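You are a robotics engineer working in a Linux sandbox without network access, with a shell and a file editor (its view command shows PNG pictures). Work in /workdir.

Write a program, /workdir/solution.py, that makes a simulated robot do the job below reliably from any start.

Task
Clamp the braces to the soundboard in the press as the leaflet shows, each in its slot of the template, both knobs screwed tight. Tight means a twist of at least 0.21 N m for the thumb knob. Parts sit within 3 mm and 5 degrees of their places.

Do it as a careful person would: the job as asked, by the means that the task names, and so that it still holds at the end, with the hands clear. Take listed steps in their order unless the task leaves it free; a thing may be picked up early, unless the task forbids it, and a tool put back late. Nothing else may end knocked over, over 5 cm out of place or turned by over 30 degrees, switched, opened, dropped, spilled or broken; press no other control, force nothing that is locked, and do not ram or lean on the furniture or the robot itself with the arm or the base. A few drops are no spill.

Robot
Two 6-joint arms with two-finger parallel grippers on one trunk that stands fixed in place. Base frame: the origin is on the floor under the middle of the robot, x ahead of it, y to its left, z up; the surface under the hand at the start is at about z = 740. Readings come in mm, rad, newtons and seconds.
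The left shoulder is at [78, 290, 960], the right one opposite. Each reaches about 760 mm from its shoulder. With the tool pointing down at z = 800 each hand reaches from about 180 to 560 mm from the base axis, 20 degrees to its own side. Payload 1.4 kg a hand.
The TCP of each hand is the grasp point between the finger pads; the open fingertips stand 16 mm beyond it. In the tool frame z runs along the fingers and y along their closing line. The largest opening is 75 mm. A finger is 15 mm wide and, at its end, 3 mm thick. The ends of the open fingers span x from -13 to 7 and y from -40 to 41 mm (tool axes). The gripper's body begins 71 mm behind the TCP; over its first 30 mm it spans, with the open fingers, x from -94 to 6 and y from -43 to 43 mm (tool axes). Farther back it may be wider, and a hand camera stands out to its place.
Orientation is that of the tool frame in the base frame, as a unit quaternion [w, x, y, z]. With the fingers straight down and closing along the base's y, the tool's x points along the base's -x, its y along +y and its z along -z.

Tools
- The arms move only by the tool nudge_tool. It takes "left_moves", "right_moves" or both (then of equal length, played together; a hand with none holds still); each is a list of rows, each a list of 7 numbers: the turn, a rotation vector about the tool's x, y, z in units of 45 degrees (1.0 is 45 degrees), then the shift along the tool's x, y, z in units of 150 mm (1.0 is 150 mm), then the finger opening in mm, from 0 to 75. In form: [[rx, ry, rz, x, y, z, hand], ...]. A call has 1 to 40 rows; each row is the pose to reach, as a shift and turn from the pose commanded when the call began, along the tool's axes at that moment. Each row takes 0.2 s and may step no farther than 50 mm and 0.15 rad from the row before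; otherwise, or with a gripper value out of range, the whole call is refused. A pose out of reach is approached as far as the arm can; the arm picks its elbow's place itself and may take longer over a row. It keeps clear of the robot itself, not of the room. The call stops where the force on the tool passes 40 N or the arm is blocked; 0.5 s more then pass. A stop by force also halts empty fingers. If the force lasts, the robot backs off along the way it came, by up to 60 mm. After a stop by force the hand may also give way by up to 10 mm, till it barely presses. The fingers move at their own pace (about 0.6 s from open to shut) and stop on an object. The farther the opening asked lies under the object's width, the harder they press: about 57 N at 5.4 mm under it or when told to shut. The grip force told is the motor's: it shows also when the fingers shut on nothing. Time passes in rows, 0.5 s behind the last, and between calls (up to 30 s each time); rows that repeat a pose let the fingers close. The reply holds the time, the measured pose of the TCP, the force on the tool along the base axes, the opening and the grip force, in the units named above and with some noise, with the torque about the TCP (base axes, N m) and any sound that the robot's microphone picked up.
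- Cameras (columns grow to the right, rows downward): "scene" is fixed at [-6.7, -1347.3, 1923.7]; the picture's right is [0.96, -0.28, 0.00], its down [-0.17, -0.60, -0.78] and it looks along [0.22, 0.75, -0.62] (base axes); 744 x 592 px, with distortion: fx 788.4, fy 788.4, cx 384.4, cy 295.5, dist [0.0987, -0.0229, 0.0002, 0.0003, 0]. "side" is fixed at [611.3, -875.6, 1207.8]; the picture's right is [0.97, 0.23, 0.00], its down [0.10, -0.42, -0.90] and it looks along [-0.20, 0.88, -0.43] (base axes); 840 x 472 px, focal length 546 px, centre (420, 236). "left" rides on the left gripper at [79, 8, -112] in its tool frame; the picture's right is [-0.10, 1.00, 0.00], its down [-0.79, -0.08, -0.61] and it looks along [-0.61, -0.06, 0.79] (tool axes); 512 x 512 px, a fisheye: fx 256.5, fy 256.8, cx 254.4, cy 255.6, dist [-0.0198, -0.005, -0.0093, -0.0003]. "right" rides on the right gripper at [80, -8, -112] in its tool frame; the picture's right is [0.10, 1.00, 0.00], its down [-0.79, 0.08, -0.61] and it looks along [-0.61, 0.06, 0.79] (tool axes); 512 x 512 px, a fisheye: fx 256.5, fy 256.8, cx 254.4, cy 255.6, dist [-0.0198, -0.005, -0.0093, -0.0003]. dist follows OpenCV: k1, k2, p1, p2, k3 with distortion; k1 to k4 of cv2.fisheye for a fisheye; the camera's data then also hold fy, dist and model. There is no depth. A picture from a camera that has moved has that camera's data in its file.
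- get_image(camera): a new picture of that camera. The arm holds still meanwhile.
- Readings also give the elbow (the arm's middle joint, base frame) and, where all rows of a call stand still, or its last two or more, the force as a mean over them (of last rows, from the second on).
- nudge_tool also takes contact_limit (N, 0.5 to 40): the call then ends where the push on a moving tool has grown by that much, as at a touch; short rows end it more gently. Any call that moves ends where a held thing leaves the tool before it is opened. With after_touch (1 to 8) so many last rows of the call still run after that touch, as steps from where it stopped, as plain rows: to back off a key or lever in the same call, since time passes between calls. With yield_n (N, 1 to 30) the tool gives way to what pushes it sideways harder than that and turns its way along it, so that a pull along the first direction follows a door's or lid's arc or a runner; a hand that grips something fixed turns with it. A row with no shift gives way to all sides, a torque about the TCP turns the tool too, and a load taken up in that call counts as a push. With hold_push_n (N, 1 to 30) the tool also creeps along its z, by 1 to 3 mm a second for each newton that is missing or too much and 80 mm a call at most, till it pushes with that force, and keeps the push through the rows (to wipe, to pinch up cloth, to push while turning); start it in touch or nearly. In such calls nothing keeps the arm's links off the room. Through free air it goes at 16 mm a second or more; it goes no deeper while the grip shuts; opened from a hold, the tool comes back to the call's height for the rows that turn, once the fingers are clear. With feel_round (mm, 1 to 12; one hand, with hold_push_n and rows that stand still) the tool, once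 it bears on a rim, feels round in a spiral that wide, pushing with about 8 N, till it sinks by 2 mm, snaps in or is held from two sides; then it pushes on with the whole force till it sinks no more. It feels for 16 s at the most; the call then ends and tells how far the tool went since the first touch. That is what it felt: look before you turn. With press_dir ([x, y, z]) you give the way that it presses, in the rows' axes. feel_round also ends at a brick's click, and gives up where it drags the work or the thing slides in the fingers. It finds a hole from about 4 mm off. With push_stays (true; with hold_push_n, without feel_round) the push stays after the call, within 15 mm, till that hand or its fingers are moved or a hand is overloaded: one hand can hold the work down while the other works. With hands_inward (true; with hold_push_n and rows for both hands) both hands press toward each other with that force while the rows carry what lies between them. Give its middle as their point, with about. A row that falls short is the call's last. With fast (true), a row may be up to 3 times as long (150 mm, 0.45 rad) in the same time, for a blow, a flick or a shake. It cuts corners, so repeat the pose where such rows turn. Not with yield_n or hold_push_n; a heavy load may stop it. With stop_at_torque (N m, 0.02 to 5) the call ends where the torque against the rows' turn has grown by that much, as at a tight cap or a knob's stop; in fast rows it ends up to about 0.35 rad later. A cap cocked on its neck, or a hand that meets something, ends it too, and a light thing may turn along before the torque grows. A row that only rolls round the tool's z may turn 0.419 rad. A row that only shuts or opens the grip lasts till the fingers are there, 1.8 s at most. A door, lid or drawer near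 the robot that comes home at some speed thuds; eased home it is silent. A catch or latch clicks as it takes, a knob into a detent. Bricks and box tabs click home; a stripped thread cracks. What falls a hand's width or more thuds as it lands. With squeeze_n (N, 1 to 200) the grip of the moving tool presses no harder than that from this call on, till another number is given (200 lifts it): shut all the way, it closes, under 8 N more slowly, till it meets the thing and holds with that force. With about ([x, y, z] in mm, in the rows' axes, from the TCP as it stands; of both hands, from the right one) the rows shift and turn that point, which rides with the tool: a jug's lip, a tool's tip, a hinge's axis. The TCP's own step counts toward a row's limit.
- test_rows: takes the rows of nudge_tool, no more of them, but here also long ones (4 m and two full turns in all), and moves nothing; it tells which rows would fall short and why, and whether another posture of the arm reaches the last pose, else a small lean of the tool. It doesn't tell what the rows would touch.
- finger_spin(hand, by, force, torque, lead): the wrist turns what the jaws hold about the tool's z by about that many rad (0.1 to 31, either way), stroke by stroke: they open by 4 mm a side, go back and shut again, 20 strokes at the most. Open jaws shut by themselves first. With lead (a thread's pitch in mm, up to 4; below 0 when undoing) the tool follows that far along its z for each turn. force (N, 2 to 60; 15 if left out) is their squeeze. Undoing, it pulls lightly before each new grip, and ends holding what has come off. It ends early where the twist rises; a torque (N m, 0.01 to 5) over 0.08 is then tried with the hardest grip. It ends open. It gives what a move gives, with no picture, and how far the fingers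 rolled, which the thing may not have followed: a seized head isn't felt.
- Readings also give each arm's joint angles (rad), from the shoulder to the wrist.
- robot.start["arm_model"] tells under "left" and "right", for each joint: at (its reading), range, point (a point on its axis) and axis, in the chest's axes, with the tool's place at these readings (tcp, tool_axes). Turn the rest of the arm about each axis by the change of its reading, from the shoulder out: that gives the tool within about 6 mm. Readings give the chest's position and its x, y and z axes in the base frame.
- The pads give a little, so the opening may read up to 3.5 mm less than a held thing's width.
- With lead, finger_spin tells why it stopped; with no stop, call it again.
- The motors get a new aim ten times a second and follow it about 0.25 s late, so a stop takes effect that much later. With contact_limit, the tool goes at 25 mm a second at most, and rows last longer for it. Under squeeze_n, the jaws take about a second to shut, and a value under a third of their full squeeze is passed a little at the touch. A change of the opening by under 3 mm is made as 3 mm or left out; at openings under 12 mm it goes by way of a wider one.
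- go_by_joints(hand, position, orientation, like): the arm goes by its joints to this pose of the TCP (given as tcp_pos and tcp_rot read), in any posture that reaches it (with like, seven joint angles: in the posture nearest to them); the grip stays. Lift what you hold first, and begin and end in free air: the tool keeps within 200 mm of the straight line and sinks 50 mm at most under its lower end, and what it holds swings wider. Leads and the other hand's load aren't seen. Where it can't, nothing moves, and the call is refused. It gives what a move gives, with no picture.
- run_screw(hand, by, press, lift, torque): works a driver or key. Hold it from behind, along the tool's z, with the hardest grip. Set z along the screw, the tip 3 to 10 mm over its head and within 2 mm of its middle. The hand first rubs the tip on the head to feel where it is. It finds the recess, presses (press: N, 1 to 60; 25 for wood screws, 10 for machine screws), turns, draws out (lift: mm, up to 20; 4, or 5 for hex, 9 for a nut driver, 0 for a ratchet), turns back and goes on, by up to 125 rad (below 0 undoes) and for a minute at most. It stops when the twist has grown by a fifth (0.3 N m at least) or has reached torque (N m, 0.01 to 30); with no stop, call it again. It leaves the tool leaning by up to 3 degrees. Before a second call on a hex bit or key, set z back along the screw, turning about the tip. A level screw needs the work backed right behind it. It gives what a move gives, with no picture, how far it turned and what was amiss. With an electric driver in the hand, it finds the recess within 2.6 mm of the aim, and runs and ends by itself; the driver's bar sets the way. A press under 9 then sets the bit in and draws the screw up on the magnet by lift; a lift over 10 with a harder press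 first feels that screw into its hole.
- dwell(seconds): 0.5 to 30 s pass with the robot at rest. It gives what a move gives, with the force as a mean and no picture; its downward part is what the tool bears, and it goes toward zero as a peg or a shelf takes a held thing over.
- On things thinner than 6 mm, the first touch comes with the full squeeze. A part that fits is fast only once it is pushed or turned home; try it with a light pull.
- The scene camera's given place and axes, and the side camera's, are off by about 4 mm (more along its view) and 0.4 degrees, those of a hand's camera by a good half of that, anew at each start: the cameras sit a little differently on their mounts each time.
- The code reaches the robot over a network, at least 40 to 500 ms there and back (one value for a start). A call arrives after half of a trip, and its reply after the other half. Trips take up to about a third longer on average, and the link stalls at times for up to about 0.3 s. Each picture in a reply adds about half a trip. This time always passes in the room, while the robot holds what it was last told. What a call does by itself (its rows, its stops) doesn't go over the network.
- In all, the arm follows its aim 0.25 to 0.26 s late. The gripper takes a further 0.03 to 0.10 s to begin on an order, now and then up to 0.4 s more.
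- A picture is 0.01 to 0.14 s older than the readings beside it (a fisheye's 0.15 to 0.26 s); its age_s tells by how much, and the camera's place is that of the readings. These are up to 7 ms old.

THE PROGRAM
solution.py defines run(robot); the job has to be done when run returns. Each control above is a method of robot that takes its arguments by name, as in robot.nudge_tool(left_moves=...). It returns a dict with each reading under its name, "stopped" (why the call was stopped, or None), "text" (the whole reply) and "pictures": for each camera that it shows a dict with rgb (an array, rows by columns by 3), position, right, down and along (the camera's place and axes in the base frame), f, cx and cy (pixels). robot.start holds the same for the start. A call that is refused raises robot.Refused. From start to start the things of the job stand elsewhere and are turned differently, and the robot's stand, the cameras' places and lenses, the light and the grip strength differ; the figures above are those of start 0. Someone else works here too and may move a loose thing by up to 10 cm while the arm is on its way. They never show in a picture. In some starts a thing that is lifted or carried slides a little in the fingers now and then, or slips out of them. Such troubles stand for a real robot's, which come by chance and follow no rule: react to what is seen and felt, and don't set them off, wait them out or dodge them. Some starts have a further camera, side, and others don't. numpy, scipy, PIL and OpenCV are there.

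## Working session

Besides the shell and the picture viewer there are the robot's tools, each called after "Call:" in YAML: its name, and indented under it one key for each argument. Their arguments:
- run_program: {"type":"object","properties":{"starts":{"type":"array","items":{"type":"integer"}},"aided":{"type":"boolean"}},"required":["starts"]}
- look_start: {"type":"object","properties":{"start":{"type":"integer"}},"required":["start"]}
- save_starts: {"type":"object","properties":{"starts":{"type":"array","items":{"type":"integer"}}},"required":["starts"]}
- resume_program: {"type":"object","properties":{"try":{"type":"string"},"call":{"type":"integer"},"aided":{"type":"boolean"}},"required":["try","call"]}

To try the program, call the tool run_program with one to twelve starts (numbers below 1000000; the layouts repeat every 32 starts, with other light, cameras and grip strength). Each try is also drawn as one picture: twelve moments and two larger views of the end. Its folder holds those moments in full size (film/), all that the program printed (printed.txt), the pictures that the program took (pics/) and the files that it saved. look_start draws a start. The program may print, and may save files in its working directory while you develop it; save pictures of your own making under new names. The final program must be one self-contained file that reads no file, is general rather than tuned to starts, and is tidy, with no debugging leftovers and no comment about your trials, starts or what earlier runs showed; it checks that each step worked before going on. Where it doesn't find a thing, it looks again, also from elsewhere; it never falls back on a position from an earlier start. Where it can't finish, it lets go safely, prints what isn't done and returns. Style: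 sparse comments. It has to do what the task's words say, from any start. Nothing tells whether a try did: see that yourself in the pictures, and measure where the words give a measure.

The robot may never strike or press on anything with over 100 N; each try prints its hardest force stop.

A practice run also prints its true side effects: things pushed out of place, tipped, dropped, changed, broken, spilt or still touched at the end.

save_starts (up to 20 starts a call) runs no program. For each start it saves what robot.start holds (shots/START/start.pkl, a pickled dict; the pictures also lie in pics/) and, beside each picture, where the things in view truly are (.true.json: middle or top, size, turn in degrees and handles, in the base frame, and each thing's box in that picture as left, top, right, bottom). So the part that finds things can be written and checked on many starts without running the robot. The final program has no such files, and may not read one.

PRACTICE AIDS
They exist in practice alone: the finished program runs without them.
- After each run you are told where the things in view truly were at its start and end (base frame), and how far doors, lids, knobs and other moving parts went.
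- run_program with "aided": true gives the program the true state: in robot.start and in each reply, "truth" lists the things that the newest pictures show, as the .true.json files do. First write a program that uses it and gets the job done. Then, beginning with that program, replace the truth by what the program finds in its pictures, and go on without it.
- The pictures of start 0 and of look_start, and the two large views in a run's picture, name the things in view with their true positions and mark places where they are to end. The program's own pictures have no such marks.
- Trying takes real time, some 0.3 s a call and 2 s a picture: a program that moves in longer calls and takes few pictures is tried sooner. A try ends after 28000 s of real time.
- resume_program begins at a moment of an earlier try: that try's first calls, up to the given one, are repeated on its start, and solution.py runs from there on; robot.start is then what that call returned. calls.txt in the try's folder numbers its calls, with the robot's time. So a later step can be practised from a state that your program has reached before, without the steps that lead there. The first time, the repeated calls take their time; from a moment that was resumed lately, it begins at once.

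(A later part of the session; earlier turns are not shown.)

```bash
cd /workdir; cat src/a_geom.py src/b_vision.py src/c_shapes.py
```

```text
"""Clamps the braces to the soundboard in the press, guided by the two hand cameras."""
import itertools

import cv2
import numpy as np
from scipy.interpolate import CubicSpline
from scipy.spatial.transform import Rotation

DEG = np.pi / 180
TABLE = 740.0
UP = np.array([0.0, 0.0, 1.0])


class Trouble(Exception):
    """A step that did not work out."""


# Geometry

def unit(v):
    v = np.asarray(v, float)
    return v / np.linalg.norm(v, axis=-1, keepdims=True)


def rot(v):
    return cv2.Rodrigues(np.array(v, float))[0]


def rvec(R):
    return Rotation.from_matrix(R).as_rotvec()


def rx(a):
    c, s = np.cos(a), np.sin(a)
    return np.array([[1, 0, 0], [0, c, -s], [0, s, c]])


def ry(a):
    c, s = np.cos(a), np.sin(a)
    return np.array([[c, 0, s], [0, 1, 0], [-s, 0, c]])


def rz(a):
    c, s = np.cos(a), np.sin(a)
    return np.array([[c, -s, 0], [s, c, 0], [0, 0, 1]])


def pose(R=None, p=(0, 0, 0)):
    T = np.eye(4)
    if R is not None:
        T[:3, :3] = R
    T[:3, 3] = p
    return T


def shift(x=0.0, y=0.0, z=0.0):
    return pose(None, (x, y, z))


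def flat(x=0.0, y=0.0, z=0.0, yaw=0.0):
    return pose(rz(yaw), (x, y, z))


def yaw_of(T):
    return np.arctan2(T[1, 0], T[0, 0])


def tilt_of(T):
    return np.arccos(np.clip(T[2, 2], -1, 1))


def inv(T):
    return pose(T[:3, :3].T, -T[:3, :3].T @ T[:3, 3])


def apply(T, P):
    return np.asarray(P, float) @ T[:3, :3].T + T[:3, 3]


def twist(x):
    return pose(rot(x[:3]), x[3:6])


def untwist(T):
    return np.r_[rvec(T[:3, :3]), T[:3, 3]]


def adjoint(T):
    """Carries a twist from the frame T to the frame that T is given in."""
    R, p = T[:3, :3], T[:3, 3]
    A = np.zeros((6, 6))
    A[:3, :3] = A[3:, 3:] = R
    A[3:, :3] = np.array([[0, -p[2], p[1]], [p[2], 0, -p[0]], [-p[1], p[0], 0]]) @ R
    return A


def spread(turn, move):
    """Covariance of a twist from deviations in degrees and mm."""
    return np.diag(np.r_[np.ones(3) * turn * DEG, np.ones(3) * move] ** 2)


def carried(cov, T):
    A = adjoint(T)
    return A @ cov @ A.T


def apart(A, B):
    return float(np.linalg.norm(A[:2, 3] - B[:2, 3]))


def rect(a, b, x=0.0, y=0.0, turn=0.0):
    return np.array([[-a, -b], [a, -b], [a, b], [-a, b]]) / 2 @ rz(turn)[:2, :2].T + [x, y]


def circle(r, x=0.0, y=0.0, n=48):
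    a = np.arange(n) * 2 * np.pi / n
    return np.c_[x + r * np.cos(a), y + r * np.sin(a)]


def lifted(poly, z):
    return np.c_[poly, np.full(len(poly), z)]


def resample(poly, step, gap=0.0):
    """Points along a closed polygon with their tangents, kept a gap away from its corners."""
    d = np.roll(poly, -1, 0) - poly
    seg = np.linalg.norm(d, axis=1)
    a, tan, seg = poly[seg > 1e-6], unit(d[seg > 1e-6]), seg[seg > 1e-6]
    ends = np.r_[0, np.cumsum(seg)]
    n = max(1, round(ends[-1] / step))
    s = (np.arange(n) + .5) * ends[-1] / n
    sharp = ends[:-1][(tan * np.roll(tan, 1, 0)).sum(1) < .8]
    if gap and len(sharp):
        s = s[np.abs(s[:, None] - np.r_[sharp, sharp + ends[-1]]).min(1) > gap]
    i = np.searchsorted(ends, s) - 1
    return a[i] + tan[i] * (s - ends[i])[:, None], tan[i]


# Arm kinematics

SIDE = {'left': 1, 'right': -1}
SHOULDER = {hand: np.array([60.0, 300.0 * side, 960.0]) for hand, side in SIDE.items()}
UPPER, FORE, WRIST = 264.0, float(np.hypot(245, 60)), 74.0
CRANK = float(np.arctan2(60, 245))
TOOL = np.array([44.0, 0.0, 166.3])
Q_MIN = np.array([-2.583, -1.536, 0.035, -1.536, 0.035, -2.059]) + .02
Q_MAX = np.array([3.019, 2.059, 3.054, 1.536, 3.107, 2.059]) - .02
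Q_MIN[2] = CRANK + .12
DOWN = np.diag([-1.0, 1.0, -1.0])


def chain(hand, q):
    """Tool pose, joint points and joint axes for six joint angles."""
    s = SIDE[hand]
    R = rz(-s * q[0])
    p0 = SHOULDER[hand]
    p1 = p0 + R[:, 0] * 20
    y = R[:, 1]
    R = R @ ry(q[1])
    p2 = p1 + R[:, 2] * UPPER
    R = R @ ry(q[2] - np.pi / 2)
    p3 = p2 + R @ [245, 0, 60]
    R = R @ ry(q[3] - np.pi / 2)
    p4 = p3 - R[:, 2] * WRIST
    roll = s * R[:, 0]
    R = R @ rx(s * (q[4] - np.pi / 2))
    spin = s * R[:, 2]
    R = R @ rz(s * q[5]) @ DOWN
    return pose(R, p4 + R @ TOOL), np.array([p0, p1, p2, p3, p4, p4]), np.array([-s * UP, y, y, y, roll, spin])


def joints(hand, T):
    """Joint angles for tool poses (any leading axes), and the mm of stretch that the arm has left."""
    s = SIDE[hand]
    R = T[..., :3, :3]
    w = T[..., :3, 3] - R @ TOOL - SHOULDER[hand]
    a = np.arctan2(w[..., 1], w[..., 0])
    c, n = np.cos(a)[..., None], np.sin(a)[..., None]
    out, across = c * R[..., 0, :] + n * R[..., 1, :], c * R[..., 1, :] - n * R[..., 0, :]
    pitch = np.arctan2(-out[..., 2], -R[..., 2, 2])
    roll = np.arcsin(np.clip(across[..., 2], -1, 1))
    spin = np.arctan2(-across[..., 0], across[..., 1])
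    u = np.hypot(w[..., 0], w[..., 1]) - 20 + WRIST * np.sin(pitch)
    v = w[..., 2] + WRIST * np.cos(pitch)
    d = np.hypot(u, v)
    bend = np.arccos(np.clip((d * d - UPPER ** 2 - FORE ** 2) / (2 * UPPER * FORE), -1, np.cos(.12)))
    lift = np.arctan2(u, v) - np.arctan2(FORE * np.sin(bend), UPPER + FORE * np.cos(bend))
    q = [-s * a, lift, bend + CRANK, pitch + np.pi - lift - bend - CRANK, np.pi / 2 + s * roll, s * spin]
    return np.stack(q, -1), UPPER + FORE - d


def screws(points, axes):
    return np.vstack([axes.T, np.cross(points, axes).T])


# Pictures and edges

GAMMA = 1.75


class Picture:
    """A fisheye picture. T is the camera's pose, cov its uncertainty, free the pixels that are not covered."""

    def __init__(self, data):
        self.img = np.ascontiguousarray(data['rgb'], np.float32)
        self.f = np.array([data['f'], data['fy']], float)
        self.c = np.array([data['cx'], data['cy']], float)
        self.k = np.array(data['dist'], float)
        h, w = self.img.shape[:2]
        self.free = (np.hypot(*np.meshgrid(np.arange(w) - self.c[0], np.arange(h) - self.c[1])) < 1.02 * self.f[0]).astype(np.uint8)
        self.T, self.cov = np.eye(4), np.zeros((6, 6))

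    def stretch(self, angle):
        u, k = np.minimum(angle, 1.3) ** 2, self.k
        return 1 + u * (k[0] + u * (k[1] + u * (k[2] + u * k[3])))

    def lens(self, P):
        r = np.hypot(P[:, 0], P[:, 1]) + 1e-9
        angle = np.arctan2(r, P[:, 2])
        return P[:, :2] * (angle * self.stretch(angle) / r)[:, None] * self.f + self.c

    def project(self, P):
        return self.lens(apply(inv(self.T), np.reshape(P, (-1, 3))))

    def on_plane(self, uv, z):
        d = (np.reshape(uv, (-1, 2)) - self.c) / self.f
        angle = r = np.hypot(d[:, 0], d[:, 1]) + 1e-9
        for _ in range(5):
            angle = r / self.stretch(angle)
        ray = np.c_[d * (np.sin(angle) / r)[:, None], np.cos(angle)] @ self.T[:3, :3].T
        return self.T[:3, 3] + ray * ((z - self.T[2, 3]) / np.minimum(ray[:, 2], -1e-3))[:, None]

    def sample(self, uv, img=None, mode=cv2.INTER_LINEAR):
        uv = np.asarray(uv, np.float32)
        return cv2.remap(self.img if img is None else img, uv[..., 0], uv[..., 1], mode)

    def ortho(self, T, xs, ys):
        """Colours on a grid in the plane of T, and where they are seen."""
        X, Y = np.meshgrid(xs, ys)
        uv = self.project(apply(T, np.c_[X.ravel(), Y.ravel(), np.zeros(X.size)])).reshape(*X.shape, 2)
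        return self.sample(uv), self.sample(uv, self.free, cv2.INTER_NEAREST) > 0

    def shadow(self, lumps, C, grow=0):
        """The pixels covered by convex lumps of points that lie at C in the camera's frame."""
        mask = np.zeros_like(self.free)
        for points in lumps:
            uv = np.clip(self.lens(apply(C, points)), -900, 1400)
            cv2.fillConvexPoly(mask, cv2.convexHull(np.round(uv * 8).astype(np.int32)), 1, shift=3)
        return cv2.dilate(mask, cv2.getStructuringElement(cv2.MORPH_ELLIPSE, (2 * grow + 1,) * 2))

    def without(self, mask):
        pic = object.__new__(Picture)
        pic.__dict__.update(self.__dict__, free=self.free & (mask == 0))
        return pic


class Edges:
    """Points on a body's edges: place, tangent, the normals of both faces, colour step and kind."""
    OUTLINE, MARK, LINE = range(3)

    def __init__(self, P, T, N1, N2, w, kind):
        self.P, self.T, self.N1, self.N2, self.w = (np.broadcast_to(np.asarray(a, float), (len(P), 3)) for a in (P, T, N1, N2, w))
        self.kind = np.broadcast_to(kind, len(P))

    def fields(self):
        return self.P, self.T, self.N1, self.N2, self.w, self.kind

    def __add__(self, other):
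        return Edges(*map(np.concatenate, zip(self.fields(), other.fields())))

    def __getitem__(self, keep):
        return Edges(*(a[keep] for a in self.fields()))

    def raised(self, z):
        return Edges(self.P + UP * z, *self.fields()[1:])

    def coloured(self, w):
        return Edges(*self.fields()[:4], w, self.kind)


def ring(poly, z, w, kind=Edges.MARK, step=3.0, up=1.0):
    """Edges along a level polygon that has its matter on the left."""
    p, t = resample(poly, step, 1.0)
    return Edges(lifted(p, z), lifted(t, 0), UP * up, lifted(t[:, ::-1] * [1, -1], 0), w, kind)


def prism(poly, z0, z1, w, step=3.0):
    return ring(poly, z1, w, Edges.OUTLINE, step) + ring(poly, z0, w, Edges.OUTLINE, step, -1.0)


def moulded(poly, profile, w, step):
    """Silhouette edges of a body whose outline is inset by so much at each height."""
    p, t = resample(poly, step, 1.0 + profile[-1][0])
    out = lifted(t[:, ::-1] * [1, -1], 0)
    normals = [-UP] + [out * rise + UP * inward for inward, rise in unit(np.diff(profile, axis=0))] + [UP]
    rings = [Edges(lifted(p, z) - out * inset, lifted(t, 0), a, b, w, Edges.OUTLINE) for (inset, z), a, b in zip(profile, normals, normals[1:])]
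    return sum(rings[1:], rings[0])


def stroke(a, b, n, facing, out, w, kind=Edges.MARK):
    return Edges(np.linspace(a, b, n), unit(np.subtract(b, a)), facing, out, w, kind)


def block(a, b, h, foot, w, step):
    """Edges of an upright block with a chamfer (inset, height) round its foot."""
    edges = moulded(rect(a, b), [(foot[0], 0), (0, foot[1]), (0, h)], w, step)
    edges = edges[edges.P[:, 2] < h] + ring(rect(a, b), h, w, Edges.MARK, step)
    for x, y in rect(a, b):
        edges += stroke((x, y, foot[1] + 1.2), (x, y, h - 1.5), max(2, int(h / step) - 2), (np.sign(x), 0, 0), (0, np.sign(y), 0), w, Edges.OUTLINE)
    return edges


def locate(pic, E, C):
    """Indices, pixels, outward normals and pose derivatives of the edges that face the camera."""
    eye = inv(C)[:3, 3] - E.P
    one, two = (eye * E.N1).sum(1) > 0, (eye * E.N2).sum(1) > 0
    X = apply(C, E.P)
    uv = pic.lens(X)
    free = pic.sample(uv[None], pic.free, cv2.INTER_NEAREST)[0] > 0
    idx = np.flatnonzero(np.where(E.kind == Edges.OUTLINE, one != two, one) & free)
    X, uv = X[idx], uv[idx]
    D = np.stack([(pic.lens(X + e) - uv) / .01 for e in np.eye(3) * .01], 2) @ C[:3, :3]
    n = unit(np.einsum('nij,nj->ni', D, E.T[idx])[:, ::-1] * [1, -1] + 1e-12)
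    g = np.einsum('ni,nij->nj', n, D)
    out = E.N2[idx] + E.N1[idx] * (E.kind[idx] == Edges.OUTLINE)[:, None]
    sign = np.where((g * out).sum(1) < 0, -1.0, 1.0)[:, None]
    return idx, uv, n * sign, np.c_[np.cross(E.P[idx], g), g] * sign


def find_edges(pic, uv, n, w, line, reach):
    """Offset along n and strength of the best colour step, or dark line, near each pixel; where w is zero any step counts."""
    s = np.arange(-reach - 1.5, reach + 1.6, .5)
    grid = uv[:, None] + s[None, :, None] * n[:, None]
    along = n[:, None, ::-1] * [1, -1]
    v = sum(pic.sample(grid + k * along) for k in (-1.2, 0, 1.2)) / 3
    if reach < 4:
        level = v.mean(1, keepdims=True) + 5
        v = level * (v / level) ** GAMMA / GAMMA
    v = v[:, :-2] * .25 + v[:, 1:-1] * .5 + v[:, 2:] * .25
    step = np.where(line[:, None, None], v[:, :-4] + v[:, 4:] - 2 * v[:, 2:-2], (v[:, :-4] + v[:, 1:-3] - v[:, 3:-1] - v[:, 4:]) / 2)
    score = np.where(w.any(1)[:, None], np.einsum('nsc,nc->ns', step, w), .6 * np.linalg.norm(step, axis=2))
    s = s[3:-3]
    free = pic.sample(grid[:, 3:-3], pic.free, cv2.INTER_NEAREST) > 0
    peak = np.zeros_like(free)
    peak[:, 1:-1] = (score[:, 1:-1] >= score[:, :-2]) & (score[:, 1:-1] > score[:, 2:]) & free[:, :-2] & free[:, 2:]
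    i = np.arange(len(uv))
    j = np.clip((np.where(peak, score, 0) * np.exp(-(s / reach) ** 2)).argmax(1), 1, len(s) - 2)
    a, b, c = score[i, j - 1], score[i, j], score[i, j + 1]
    return s[j] + .25 * np.clip((a - c) / np.minimum(a - 2 * b + c, -1e-6), -1, 1), np.where(peak[i, j], b, 0)


class Fit:
    """A body's pose C in the camera's frame, found from its edges; cov is the doubt about the guess, in the body's frame."""

    def __init__(self, pic, E, guess, cov, reach=None):
        self.C, self.info, self.cov, self.good, self.share = guess, np.zeros((6, 6)), cov, 0, 0.0
        prior = np.linalg.inv(cov)
        idx, uv, n, J = locate(pic, E, guess)
        if len(idx) < 8:
            return
        if reach is None:
            reach = min(36, 2.5 * np.sqrt(np.einsum('ni,ij,nj->n', J, cov, J).mean()))
        for reach in [r for r in (36, 25, 16, 10, 6, 4) if r < reach * 1.3] + [3, 2]:
            idx, uv, n, J = locate(pic, E, self.C)
            if len(idx) < 8:
                return
            off, strength = find_edges(pic, uv, n, E.w[idx], E.kind[idx] == Edges.LINE, reach)
            so_far, x = untwist(inv(guess) @ self.C), np.zeros(6)
            for soft in (reach * .6, reach * .3, reach * .2, max(reach * .12, .4)):
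                weight = (strength > 3) / (1 + ((off - J @ x) / soft) ** 2) ** 2 / max(soft, .7) ** 2
                info = (J.T * weight) @ J
                x = np.linalg.solve(info + prior, (J.T * weight) @ off - prior @ so_far)
            self.C = self.C @ twist(x)
        good = (strength > 3) & (np.abs(off - J @ x) < .8)
        self.info, self.cov = info, np.linalg.inv(info + prior)
        self.good, self.share = int(good.sum()), float(good.mean())
        self.seen, self.hits, self.strength = idx, good, strength


# The gripper

MOUNT = {'left': twist([-0.4965, -0.5479, 1.6022, 79.5, 7.6, -112.1]), 'right': twist([-0.5336, -0.4842, 1.4160, 79.7, -7.8, -112.2])}
FINGER = np.array([[16, -3, 2.6], [6, -12, 4.5], [-12, -29, 8], [-36, -52, 18], [-45, -92, 22], [-71, -92, 25]])  # z, back edge, thickness


def box_points(low, high, step):
    axes = [np.linspace(a, b, max(2, round((b - a) / step) + 1)) for a, b in zip(low, high)]
    P = np.stack(np.meshgrid(*axes), -1).reshape(-1, 3)
    return P[(np.isclose(P, low) | np.isclose(P, high)).any(1)]


def finger_lumps(width):
    lumps = []
    for side in (1, -1):
        for a, b in zip(FINGER, FINGER[1:]):
            levels = np.linspace(a, b, 4)
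            lumps.append(np.array([(x, side * (width / 2 + y), z) for z, back, thick in levels
                                   for x in np.linspace(back, 7, 4) for y in (0, thick)]))
    return lumps


BODY = [box_points((-94, -44, -101), (7, 44, -66), 15), box_points((-75, -30, -190), (-13, 30, -101), 30)]
CAMERA = box_points((66, -22, -138), (98, 22, -107), 15)


def finger_edges(width):
    edges = []
    for side in (1, -1):
        def at(x, y, z):
            return x, side * (width / 2 + y), z
        for a, b, n, out in ((at(6.7, 3.5, 11.5), at(6.7, 7.1, -9), 10, (0, side, 0)), (at(6.7, 11.7, -21.5), at(6.7, 23, -48.5), 10, (0, side, 0)),
                             (at(6.7, .6, 15.2), at(6.7, 1.4, 15.2), 3, UP), (at(-18, 0, -1), at(-38, 1.55, -21.6), 8, (0, -side, 0))):
            edges.append(stroke(a, b, n, (.6, 0, -.8), out, (-.3, -.6, -.1)))
    return sum(edges[1:], edges[0])


def pointing(heading, tilt=0.0, lean=0.0):
    """Tool axes: fingers down with the camera behind, tipped ahead by tilt and to the left by lean."""
    return rz(heading) @ ry(-tilt) @ rx(lean) @ DOWN


# The things

def eared(a, b, r, tip, half, ear_r):
    """Outline of a plate with round corners and an ear at each end."""
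    arc = circle(1, n=24)[:7]
    quarter = np.vstack([[tip - ear_r, half - ear_r] + ear_r * arc, [a, half], [a - r, b - r] + r * arc])
    upper = np.vstack([quarter, quarter[::-1] * [-1, 1]])
    return np.vstack([upper, -upper])


def guitar():
    radii = np.array([118.1, 118.8, 119.3, 118.7, 113.9, 102.7, 84.8, 67.5, 59.6, 55.9, 55.0, 56.1, 59.6, 66.2, 75.1, 86.4, 97.7,
                      107.5, 115.4, 120.7, 122.7, 122.2, 120.5, 119.2, 118.6])
    radii = np.r_[radii, radii[-2::-1]]
    spline = CubicSpline(np.linspace(0, 240, len(radii)), radii, bc_type='periodic')
    return spline(np.arange(240))[:, None] * circle(1, n=240)


def tabbed(body, tip, half):
    upper = body[body[:, 1] > half + 1.5]
    upper = np.vstack([[tip, half], [upper[0, 0], half], upper, [upper[-1, 0], half], [-tip, half]])
    return np.vstack([upper, upper[::-1] * [1, -1]])


def slices(outline, z0, z1, step=12.0):
    """A plate cut into convex lumps."""
    p = np.vstack([resample(outline, 2.0)[0], outline])
    cuts = np.linspace(p[:, 0].min(), p[:, 0].max(), 2 + int(np.ptp(p[:, 0]) / step))
    strips = [p[(p[:, 0] >= a - 1) & (p[:, 0] <= b + 1)] for a, b in zip(cuts, cuts[1:])]
    return [np.vstack([lifted(s, z0), lifted(s, z1)]) for s in strips]


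class Shape:
    """Edges to fit, lumps that hide what is behind, and boxes (x, y, half length, half width, top) to keep clear of."""

    def __init__(self, name, edges, lumps, boxes, outline, top, holes=(), weight=.1, squeeze=30):
        self.name, self.edges, self.lumps, self.boxes = name, edges, lumps, np.array(boxes, float)
        self.outline, self.top, self.holes, self.weight, self.squeeze = outline, top, holes, weight, squeeze
        self.grasps, self.rough = [], []
        self.ends = np.outer([1, -1], [np.clip(outline[:, 0].max(), 20, STUD) if name != 'caul' else STUD, 0, 0])


STUD, STUD_TOP, THREAD_TOP, SHANK_TOP, CAUL_TOP = 131.0, 45.0, 35.5, 23.7, 28.0
TIGHT = .33  # N m beyond the wrist's friction, well over the .21 that is asked
FOOT = (1.0, 1.5)  # inset and height of the chamfer round a brace's foot
WOOD, PALE = (1, -1, 0), (.7, -.3, 0)
SOUND_HOLE = circle(23, 46)
HOLES = np.array([(STUD, 0, 0), (-STUD, 0, 0)])
STUD_HOLES = [circle(4.4, STUD), circle(4.4, -STUD)]
SLOTS = {'cross brace': [flat(88, 0, 0, 90 * DEG), flat(10, 0, 0, 90 * DEG)],
         'fan brace': [flat(-45, -34, 0, 7 * DEG), flat(-45, 0), flat(-45, 34, 0, -7 * DEG)],
         'tail block': [flat(-100, 0, 0, 90 * DEG)]}
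SIZES = {'cross brace': (88, 9, 16), 'fan brace': (68, 7, 16), 'tail block': (40, 16, 16)}


def press_shape():
    outline = rect(328, 184)
    edges = ring(rect(327.8, 183.4), -1.25, WOOD, Edges.OUTLINE, 4) + ring(rect(327, 182.7), -21.5, WOOD, Edges.OUTLINE, 4, -1.0)
    edges += ring(circle(23.2, 46), 0, (-.4, -.2, 0)) + ring(guitar(), 0, (.4, .3, 0), Edges.LINE)
    boxes = [(0, 0, 164, 92, 0)] + [(s * x, 0, a, b, top) for s in (1, -1) for x, a, b, top in ((STUD, 4, 4, STUD_TOP), (154, 7, 21, 18))]
    return Shape('press', edges, slices(outline, -21, 0, 40), boxes, outline, 0, [SOUND_HOLE])


def board_shape():
    outline = tabbed(guitar(), 144, 14.1)
    edges = prism(outline, 0, 2, PALE) + ring(circle(22.9, 46.2)[::-1], 2, (.4, .2, 0), step=2.5)
    for hole in STUD_HOLES:
        edges += ring(hole[::-1], 2, (.5, 0, 0), step=1.5)
    return Shape('soundboard', edges, slices(outline, 0, 2), [(0, 0, 120, 85, 2), (0, 0, 144, 14, 2)], outline, 2, [SOUND_HOLE], .5, 25)


def template_shape():
    outline, bright = eared(112, 60, 12.3, 144, 15, 5), (1, -.7, -.2)
    holes = [SOUND_HOLE] + [rect(SIZES[name][0] + 1.4, SIZES[name][1] + 1.4, *S[:2, 3], yaw_of(S)) for name in SLOTS for S in SLOTS[name]]
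    edges = ring(outline, 7, bright)
    for hole in holes + STUD_HOLES:
        edges += ring(hole[::-1], 7, bright, step=2.5)
    return Shape('template', edges, slices(outline, 0, 7), [(0, 0, 112, 60, 7), (0, 0, 144, 15, 7)], outline, 7, holes, 1.8, 40)


def caul_shape():
    handle, haze = rect(171, 21.8), (.8, -.5, .6)
    edges = prism(eared(117.3, 50, 12.2, 160.4, 17, 5), 2.2, 8.8, haze) + moulded(handle, [(0, 12.2), (0, 30.2), (2, 32.2)], (1, -.5, -.5), 2)
    for hole in STUD_HOLES:
        edges += ring(hole[::-1], 9, haze, step=1.5)
    boxes = [(0, 0, 117, 50, 10), (0, 0, 160, 17, 10), (0, 0, 86, 11, 34)]
    return Shape('caul', edges, slices(handle, 10, 34, 30), boxes, handle, 30, weight=3.0, squeeze=55)


def block_shape(name, a, b, h):
    outline, hue = rect(a, b), (1, -.55, -.1)
    edges = block(a, b, h - .2, FOOT, hue, 1.5) if h >= b else block(a, b - .8, h - .2, (.1, .3), hue, 1.5)
    return Shape(name, edges, [np.vstack([lifted(outline, 0), lifted(outline, h)])], [(0, 0, a / 2, b / 2, h)], outline, h, squeeze=40)


def knob_shape():
    outline = circle(15.7, n=12)
    edges = moulded(circle(14.95), [(0, 5.9), (0, 15.3), (1.5, 17)], (.4, -1, .3), 1.5) + ring(circle(4.1)[::-1], 17, (.3, .3, .3), step=1.0)
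    return Shape('knob', edges, [np.vstack([lifted(outline, 0), lifted(outline, 17)])], [(0, 0, 14, 14, 17)], outline, 17)


def rest_shape():
    outline = rect(164, 80, -15)
    return Shape('rest', None, slices(outline, 0, 24, 60), [(59, 0, 8, 40, 24), (-89, 0, 8, 40, 24), (-15, 0, 70, 15, 10)], outline, 24)


PRESS, BOARD, TEMPLATE, CAUL, KNOB, REST = press_shape(), board_shape(), template_shape(), caul_shape(), knob_shape(), rest_shape()
UPRIGHT = {name: block_shape(name, a, b, h) for name, (a, b, h) in SIZES.items()}
LYING = {name: block_shape(name, a, h, b) for name, (a, b, h) in SIZES.items() if b < h}
SMALL = [KNOB, *UPRIGHT.values(), *LYING.values()]
```

```bash
cd /workdir; cat src/d_arm.py src/e_find.py
```

```text
# The arms

class Model:
    """Where a hand truly is: the read chain with a displaced base, joint offsets, sag, gains and a camera mount."""
    DOUBT = np.r_[np.array([1, 1, 2]) * DEG, 8, 8, 8, np.array([2.5] * 5 + [1, 1, 4, 4] + [.2] * 6 + [.2] * 3) * DEG, .7, .7, .7]
    PLAY = np.array([.13, .04, .04, .06, .13, .13]) * DEG

    def __init__(self, hand):
        self.hand, self.mount = hand, MOUNT[hand]
        self.par, self.cov = np.zeros(len(self.DOUBT)), np.diag(self.DOUBT ** 2)

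    def load(self, q):
        """Gravity's torque on each joint, roughly."""
        T, p, axes = chain(self.hand, q)
        centres = np.array([(p[1] + p[2]) / 2, (p[2] + p[3]) / 2, p[3], p[4] + 40 * T[:3, 2]])
        masses = np.array([[1.2, 1, .4, 1], [0, 1, .4, 1], [0, 0, 0, 1], [0, 0, 0, 1]]) / 1000
        arms = centres[None] - p[1:5, None]
        return np.r_[0, ((axes[1:5, 1:2] * arms[..., 0] - axes[1:5, 0:1] * arms[..., 1]) * masses).sum(1), 0]

    def terms(self, q):
        return np.c_[np.eye(6)[:, 1:], np.diag(self.load(q))[:, 1:5], np.diag(q - [0, .8, 1.3, .7, 1.57, 0])]

    def base(self):
        return shift(*SHOULDER[self.hand]) @ twist(self.par[:6]) @ shift(*-SHOULDER[self.hand])

    def chain(self, q):
        T, p, axes = chain(self.hand, q + self.terms(q) @ self.par[6:-6])
        base = self.base()
        return base @ T, screws(apply(base, p), axes @ base[:3, :3].T)

    def tool(self, q):
        return self.chain(q)[0]

    def eye(self):
        return self.mount @ twist(self.par[-6:])

    def camera(self, q):
        """The camera's pose, its derivatives by the parameters, and its scatter from play, as twists in the room."""
        T, S = self.chain(q)
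        T = T @ self.eye()
        J = np.c_[adjoint(shift(*SHOULDER[self.hand])), S @ self.terms(q), adjoint(T)]
        return T, J, (S * self.PLAY ** 2) @ S.T + carried(spread(.04, .2), T)

    def solve(self, T):
        """The joint readings at which the tool is at T, or as near as the arm gets."""
        q = np.clip(joints(self.hand, T)[0], Q_MIN, Q_MAX)
        for _ in range(3):
            q = np.clip(joints(self.hand, T @ inv(self.tool(q)) @ chain(self.hand, q)[0])[0], Q_MIN, Q_MAX)
        return q


def calibrate(models, views, press):
    """Fits both arms' models and the press's place to views (hand, joints, fit, z); those with a z only tell level and height."""
    n = len(Model.DOUBT)
    prior = np.diag(np.r_[Model.DOUBT, Model.DOUBT, .3, 100, 100] ** -2.0)
    for _ in range(3):
        H, g = prior.copy(), -prior @ np.r_[models['left'].par, models['right'].par, 0, 0, 0]
        for hand, q, fit, z in views:
            T, J, scatter = models[hand].camera(q)
            seen = T @ fit.C
            X = press if z is None else flat(*seen[:2, 3], z, yaw_of(seen))
            A = adjoint(inv(X))
            cov = A @ scatter @ A.T + np.linalg.inv(fit.info + np.linalg.inv(spread(20, 200)))
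            if z is not None:
                cov += spread(np.array([.15, .15, 60]), [500, 500, .6])
            D = np.zeros((6, 2 * n + 3))
            D[:, (0 if hand == 'left' else n):][:, :n] = A @ J
            D[2:5, -3:] = -np.eye(3) * (z is None)
            r, W = untwist(inv(X) @ seen), np.linalg.inv(cov)
            predicted = cov + A @ J @ models[hand].cov @ J.T @ A.T
            W /= max(1, r @ np.linalg.solve(predicted, r) / 20)
            H += D.T @ W @ D
            g -= D.T @ W @ r
        cov = np.linalg.inv(H)
        x = cov @ g
        for hand, at in (('left', 0), ('right', n)):
            models[hand].par += x[at:at + n]
        press = press @ flat(x[-2], x[-1], 0, x[-3])
    cov = np.linalg.inv(H[:-3, :-3])
    models['left'].cov, models['right'].cov = cov[:n, :n], cov[n:, n:]
    return press


class Arm:
    """Moves one arm by its joints and leads each of them past its friction."""
    SCATTER = np.array([.1, .16, .26, .2, .13, .13]) * DEG
    FRICTION, LOAD_FRICTION, SAG = np.array([[.49, .47, .69, .57, .76, .64], [0, .97, 0, 3.9, 5, 0], [0, .22, .22, .9, 5.5, 0]]) * DEG
    GIVE = np.array([0, .56, .85, 4.5, 4.6, 4.5]) * DEG / 1000
    SUBSETS = [np.array(s, bool) for s in itertools.product((0, 1), repeat=6)]

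    def __init__(self, robot, hand):
        self.robot, self.hand, self.model = robot, hand, Model(hand)
        self.drag, self.bias = np.zeros(6), np.zeros(6)
        self.opening, self.held, self.fingers = 75.0, None, []
        self.note(robot.start)
        self.aim = self.q.copy()

    def note(self, reply):
        q = np.array(reply[self.hand + '_joint angles'], float)[[0, 1, 3, 4, 5, 6]]
        T, points, axes = chain(self.hand, q)
        J = np.cross(axes, T[:3, 3] - points).T
        miss = reply[self.hand + '_tcp_pos'] - T[:3, 3]
        self.q = q + np.linalg.solve(J.T @ J + np.eye(6) * 300 ** 2, J.T @ miss)
        self.width = float(reply[self.hand + '_width'])
        self.force, self.torque = np.array(reply[self.hand + '_force']), np.array(reply[self.hand + '_ft_torque'])

    def tool(self):
        return self.model.tool(self.q)

    def holds(self):
        return bool(self.held) and self.width > self.held.grasp.span - 5

    def twist_about(self, point):
        """The torque on the tool about the vertical through a point."""
        return self.torque[2] + np.cross(self.tool()[:3, 3] - point, self.force)[2] / 1000

    def anchor(self):
        """Sets the commanded pose to the present one; only in free air."""
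        q = np.clip(self.q, Q_MIN, Q_MAX)
        T = chain(self.hand, q)[0]
        x, y, z, w = Rotation.from_matrix(T[:3, :3]).as_quat().tolist()
        self.note(self.robot.go_by_joints(hand=self.hand, position=T[:3, 3].tolist(), orientation=[w, x, y, z], like=np.insert(q, 2, 0).tolist()))
        self.aim = q

    def send(self, aims, pace=1.0, **options):
        """Plays joint aims, with rows in between where a step would be too long."""
        path, last = [], self.aim
        for aim in np.clip(aims, Q_MIN, Q_MAX):
            poses = [chain(self.hand, q)[0] for q in np.linspace(last, aim, 5)]
            steps = np.array([untwist(inv(a) @ b) for a, b in zip(poses, poses[1:])])
            n = 4 * max(np.linalg.norm(steps[:, :3], axis=1).max() / .135, np.linalg.norm(steps[:, 3:], axis=1).max() / 44) / pace
            path += list(np.linspace(last, aim, int(n) + 2)[1:])
            last = aim
        while path:
            back, rows = inv(chain(self.hand, self.aim)[0]), []
            for q in path[:40]:
                x = untwist(back @ chain(self.hand, q)[0])
                if np.linalg.norm(x[:3]) > 2.9:
                    break
                rows.append([*(x[:3] / (45 * DEG)).tolist(), *(x[3:] / 150).tolist(), float(self.opening)])
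            reply = self.robot.nudge_tool(**{self.hand + '_moves': rows}, **options)
            self.note(reply)
            self.aim, path = path[len(rows) - 1], path[len(rows):]
            if reply['stopped'] or 'out of reach' in reply['text']:
                self.aim = self.q.copy()
                raise Trouble(f"the {self.hand} arm was stopped: {reply['stopped'] or 'out of reach'}")

    def led(self, q, way=0):
        """The aim that drags the joints to q while they move the given way, or rests them there."""
        load = self.model.load(q)
        aim = q + way * (self.FRICTION + self.LOAD_FRICTION * np.abs(load) + self.drag) - self.SAG * load + self.bias
        if self.held:
            T, points, axes = chain(self.hand, q)
            aim += self.GIVE * self.held.shape.weight * np.cross(axes, (T @ self.held.X)[:3, 3] - points)[:, 2]
        return aim

    def leading(self, path):
        """Aims for joint waypoints, with the friction taken up beforehand."""
        aims, last = [], self.q
        for q in path:
            way = np.sign(q - last) * (np.abs(q - last) > .02 * DEG)
            aims += [self.led(last + (q - last) * .02, way), self.led(q, way)]
            last = q
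        return aims, way

    def follow(self, path, pace=1.0, learn=True):
        start, (aims, way) = self.q, self.leading(path)
        self.send(aims + [aims[-1], self.led(path[-1])], pace)
        if learn:
            stuck = np.abs(self.q - start) < .3 * np.abs(path[-1] - start)
            miss = np.clip(path[-1] - self.q + .15 * DEG * way * stuck, -.5 * DEG, .5 * DEG)
            self.drag = np.clip(self.drag + .12 * miss * way, -.25 * DEG, .6 * DEG)
            self.bias = np.clip(self.bias + .18 * miss * np.abs(way), -DEG, DEG)

    def relax(self):
        """Stops pushing on whatever is in the way."""
        self.send([self.led(self.q)] * 2)

    def line(self, T, step=25.0):
        start = self.tool()
        turn, move = rvec(T[:3, :3] @ start[:3, :3].T), T[:3, 3] - start[:3, 3]
        n = 1 + int(max(np.linalg.norm(move) / step, np.linalg.norm(turn) / .2))
        return [self.model.solve(pose(rot(turn * k / n) @ start[:3, :3], start[:3, 3] + move * k / n)) for k in range(1, n + 1)]

    def rise(self, height, pace=.25):
        self.follow(self.line(shift(z=height) @ self.tool()), pace)

    def dipped(self, q, depth):
        """The joint angles that put the tool lower by the shoulder alone."""
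        T, S = self.model.chain(q)
        return q - np.eye(6)[1] * depth / (adjoint(shift(*-T[:3, 3])) @ S)[5, 1]

    def motion(self, points):
        """Where points of the tool's frame are, how they move with the joints, and how the tool turns."""
        T, S = self.model.chain(self.q)
        P = apply(T, points)
        return P, np.stack([S[3:] + np.cross(S[:3].T, p).T for p in P]), S[:3]

    def mend(self, measure, within, tries):
        """Creeps, by the joints that do it best, till the error is small; measure gives it with its derivative."""
        for k in range(tries):
            error, J = measure()
            if np.linalg.norm(error) < within * (1 + .6 * k / tries):
                break
            options = []
            for use in self.SUBSETS[1:]:
                step = np.zeros(6)
                step[use] = np.linalg.solve(J[:, use].T @ J[:, use] + np.eye(use.sum()) * 60, J[:, use].T @ error)
                step = np.clip(self.q + step, Q_MIN, Q_MAX) - self.q
                options.append((np.sum((error - J @ step) ** 2) + .6 * np.sum((J[:, use] * self.SCATTER[use]) ** 2), step))
            left, step = min(options, key=lambda o: o[0])
            if left > error @ error:
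                break
            self.follow([self.q + step], .3)

    def settle(self, goal, within=1.0, weights=(.4, .4, .5, 1, 1, .8), tries=4):
        """Brings the fingertips to their place; the weights are per degree and per mm."""
        tip, W = np.array([[0, 0, 12.0]]), np.asarray(weights) / [DEG, DEG, DEG, 1, 1, 1]

        def measure():
            P, J, turn = self.motion(tip)
            return W * np.r_[rvec(goal[:3, :3] @ self.tool()[:3, :3].T), (apply(goal, tip) - P)[0]], W[:, None] * np.vstack([turn, J[0]])

        self.mend(measure, within, tries)

    def grip(self, opening, **options):
        self.opening = float(np.clip(opening, 0, 75))
        self.send([self.led(self.q)] * 2, **options)

    def look(self):
        """A picture from this hand's camera, with the gripper masked."""
        pic = Picture(self.robot.get_image(camera=self.hand)['pictures'][self.hand])
        pic.q, pic.hand = self.q.copy(), self.hand
        if self.width > 70 and len(self.fingers) < 7:
            self.learn_mount(pic)
        self.place_camera(pic)
        return pic.without(pic.shadow(finger_lumps(self.width) + BODY, inv(self.model.mount), 2))

    def place_camera(self, pic):
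        pic.T, J, scatter = self.model.camera(pic.q)
        pic.cov = J @ self.model.cov @ J.T + scatter

    def learn_mount(self, pic):
        mount = MOUNT[self.hand]
        fit = Fit(pic, finger_edges(self.width), inv(mount), carried(spread(.2, 1.7), mount))
        if fit.share > .7:
            self.fingers.append(untwist(mount @ fit.C))
            self.model.mount = inv(twist(np.median(self.fingers, 0))) @ mount


# Finding things

def table_green(pic):
    img = pic.img[pic.free > 0]
    green = img[(img[:, 1] > 1.12 * img[:, 0]) & (img[:, 1] > 1.05 * img[:, 2])]
    return np.median(green, 0) if len(green) > 300 else np.array([55.0, 85.0, 60.0])


def ramp(value, middle, half):
    return np.clip((value - middle) / half, -1, 1)


def orange(img, green):
    return ramp((img[..., 0] - img[..., 1]) / (img[..., 0] + img[..., 1] + 30), .24, .06)


def wooden(img, green):
    return np.minimum(ramp((img[..., 0] - img[..., 1]) / green[1], .12, .12), -orange(img, green))


def stencil(shape, yaw, cell):
    """Weights that like the shape's colour within its outline and dislike it around and in its holes."""
    half = int((np.linalg.norm(shape.outline, axis=1).max() + 16) / cell)

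    def filled(polys):
        mask = np.zeros((2 * half + 1,) * 2, np.uint8)
        cv2.fillPoly(mask, [np.round((p @ rz(yaw)[:2, :2].T / cell + half) * 8).astype(np.int32) for p in polys], 1, shift=3)
        return mask

    body, holes = filled([shape.outline]), filled(shape.holes)
    around = cv2.dilate(body, np.ones((7, 7), np.uint8)) - body
    return sum(k * m.astype(np.float32) / max(1, m.sum()) for k, m in ((.5, body - holes), (-.35, around), (-.15, holes)))


def guesses(pic, shape, z, cue, count=4, cell=4.0):
    """The most likely level poses of a large thing that stands at height z."""
    xs, ys = np.arange(100, 900, cell), np.arange(-760, 760, cell)
    img, seen = pic.ortho(shift(z=z + shape.top), xs, ys)
    votes = (cue(img, table_green(pic)) * seen).astype(np.float32)
    found = []
    for yaw in np.arange(0, 360, 6) * DEG:
        _, score, _, (i, j) = cv2.minMaxLoc(cv2.filter2D(votes, -1, stencil(shape, yaw, cell), borderType=cv2.BORDER_CONSTANT))
        found.append((score, flat(xs[i], ys[j], z, yaw)))
    best = []
    for score, X in sorted(found, key=lambda f: -f[0]):
        if score > .3 and all(apart(X, B) > 25 or abs(yaw_of(inv(B) @ X)) > 20 * DEG for B in best):
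            best.append(X)
    return best[:count]


def fit_at(pic, edges, X, doubt):
    """Fits edges near the pose X in the room; the fit's X is the pose as this arm's model sees it."""
    fit = Fit(pic, edges, inv(pic.T) @ X, doubt + carried(pic.cov, inv(X)))
    fit.X = pic.T @ fit.C
    return fit


def on_table(move, turn, height=.3):
    return spread(np.array([.1, .1, turn]), np.array([move, move, height]))


def levelled(X, z):
    return flat(X[0, 3], X[1, 3], z, yaw_of(X))


def search(pic, shape, z, cue):
    fits = [fit_at(pic, shape.edges, X, on_table(5, 3)) for X in guesses(pic, shape, z, cue)]
    fits = [f for f in fits if f.share > .55 and f.good > .25 * len(shape.edges.P) / 2]
    return max(fits, key=lambda f: f.good * f.share, default=None)


# Redness and blueness of the things, as logarithms against the mat's colour.
PALETTE = {'mat': [(0, 0), (.06, -.08)], 'knob': [(.24, .17)], 'holder': [(.45, .12), (.56, .04)], 'template': [(1.15, -.9)],
           'cross brace': [(.38, -.12), (.46, -.27)], 'fan brace': [(.62, -.23), (.69, -.38), (.78, -.6)],
           'tail block': [(.8, -.05), (.92, -.18), (1.02, -.35)]}


def stuff(pic):
    """For each name in the palette, the pixels that have its colour."""
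    img = np.log((cv2.GaussianBlur(pic.img, (0, 0), .9) + 4) / (table_green(pic) + 4)).astype(np.float32)
    red, blue = img[..., 0] - img[..., 1], img[..., 2] - img[..., 1]
    gaps = np.array([np.min([(red - r) ** 2 + (blue - b) ** 2 for r, b in hues], 0) for hues in PALETTE.values()])
    nearest = gaps.argmin(0)
    masks = {name: (nearest == k).astype(np.uint8) for k, name in enumerate(PALETTE)}
    masks['knob'] &= img[..., 1] < 0
    return masks


def moments(pic, mask, z):
    """Level pose, length and width of a patch that is taken to lie at height z."""
    P = pic.on_plane(cv2.findNonZero(mask), z)[:, :2]
    spreads, axes = np.linalg.eigh(np.cov(P.T))
    return flat(*P.mean(0), z, np.arctan2(axes[1, 1], axes[0, 1])), *np.sqrt(12 * np.abs(spreads[::-1]))


def patches(pic, mask):
    mask = cv2.morphologyEx(cv2.morphologyEx(mask, cv2.MORPH_OPEN, np.ones((3, 3))), cv2.MORPH_CLOSE, np.ones((5, 5)))
    count, labels, stats, _ = cv2.connectedComponentsWithStats(mask & pic.free, connectivity=4)
    return [(labels == k).astype(np.uint8) for k in range(1, count) if 50 < stats[k, 4] < 20000]


def judged(pic, masks, shape, fit):
    """Gives a fit its merit: how well the shape's colour fills its silhouette and ends there, and how its top's edges agree."""
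    body = pic.shadow(shape.lumps, fit.C)
    inner, rim, outer = (op(body, np.ones((k, k))) & pic.free for op, k in ((cv2.erode, 3), (cv2.dilate, 5), (cv2.dilate, 11)))
    fit.shape, fit.merit, around = shape, 0.0, outer - rim
    if fit.good >= 15 and inner.sum() > 20:
        filled, spilt = ((masks[shape.name] & part).sum() / inner.sum() for part in (inner, around))
        top = fit.hits[shape.edges.P[fit.seen, 2] > shape.top - 1]
        fit.merit = (.55 * filled + .35 * top.sum() / max(1, len(top)) + .1 * fit.share - 1.5 * spilt) * (.35 + .65 * (body & pic.free).sum() / body.sum())
        ground = masks['mat'] if shape is KNOB else masks['mat'] | masks['holder']
        fit.merit *= min(1, .3 + (ground & around).sum() / max(1, around.sum()))
    return fit


def fit_patch(pic, masks, shape, patch):
    """Fits a small part, on the mat or in the holder, to a patch of its colour."""
    around = cv2.dilate(patch, np.ones((9, 9)))
    in_holder = shape.name in SIZES and (around & masks['holder']).sum() > 1.5 * (around & masks['mat']).sum()
    z, doubt = (TABLE + 4, 1.2) if in_holder else (TABLE, .4)
    goal = moments(pic, patch, z + shape.top / 2)[0]
    X = levelled(goal, z)
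    for _ in range(3):
        body = pic.shadow(shape.lumps, inv(pic.T) @ X) & pic.free
        if body.sum() > 20:
            now = moments(pic, body, z + shape.top / 2)[0]
            turn = (yaw_of(goal) - yaw_of(now) + np.pi / 2) % np.pi - np.pi / 2
            X = shift(*goal[:3, 3] - now[:3, 3]) @ X @ flat(yaw=turn * (shape is not KNOB))
    return judged(pic, masks, shape, fit_at(pic, shape.edges, X, on_table(1.5, 2, doubt)))


def foot_side(pic, fit, shape):
    """Whether a lying brace, seen from its side, has its foot towards +y or -y: the chamfer makes that face look lower."""
    near, shares = np.sign(inv(fit.C)[1, 3]), []
    for foot in (1, 0):
        lines = (8, foot * FOOT[0]), (8, shape.top - foot * FOOT[0]), (-8 + (1 - foot) * FOOT[1], shape.top)
        edges = [stroke((-25, near * y, z), (25, near * y, z), 25, UP, (0, near * y, 0), (.8, -.3, 0)) for y, z in lines]
        shares.append(Fit(pic, sum(edges[1:], edges[0]), fit.C, spread(np.array([.1, .1, .5]), np.array([.1, 1, .1]))).share)
    return near if shares[0] > shares[1] else -near


def find_small(pic, masks):
    fits = []
    for name in [KNOB.name, *SIZES]:
        for patch in patches(pic, masks[name]):
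            X, length, width = moments(pic, patch, TABLE + 10)
            if X[0, 3] > 170 and np.linalg.norm(pic.T[:3, 3] - X[:3, 3]) < 480 and width < 55:
                fits += [fit_patch(pic, masks, s, patch) for s in SMALL if s.name == name and .45 < length / np.ptp(s.outline[:, 0]) < 1.9]
    kept = []
    for fit in sorted(fits, key=lambda f: -f.merit):
        if fit.merit > .55 and all(apart(fit.X, k.X) > 14 for k in kept):
            kept.append(fit)
    return kept
```

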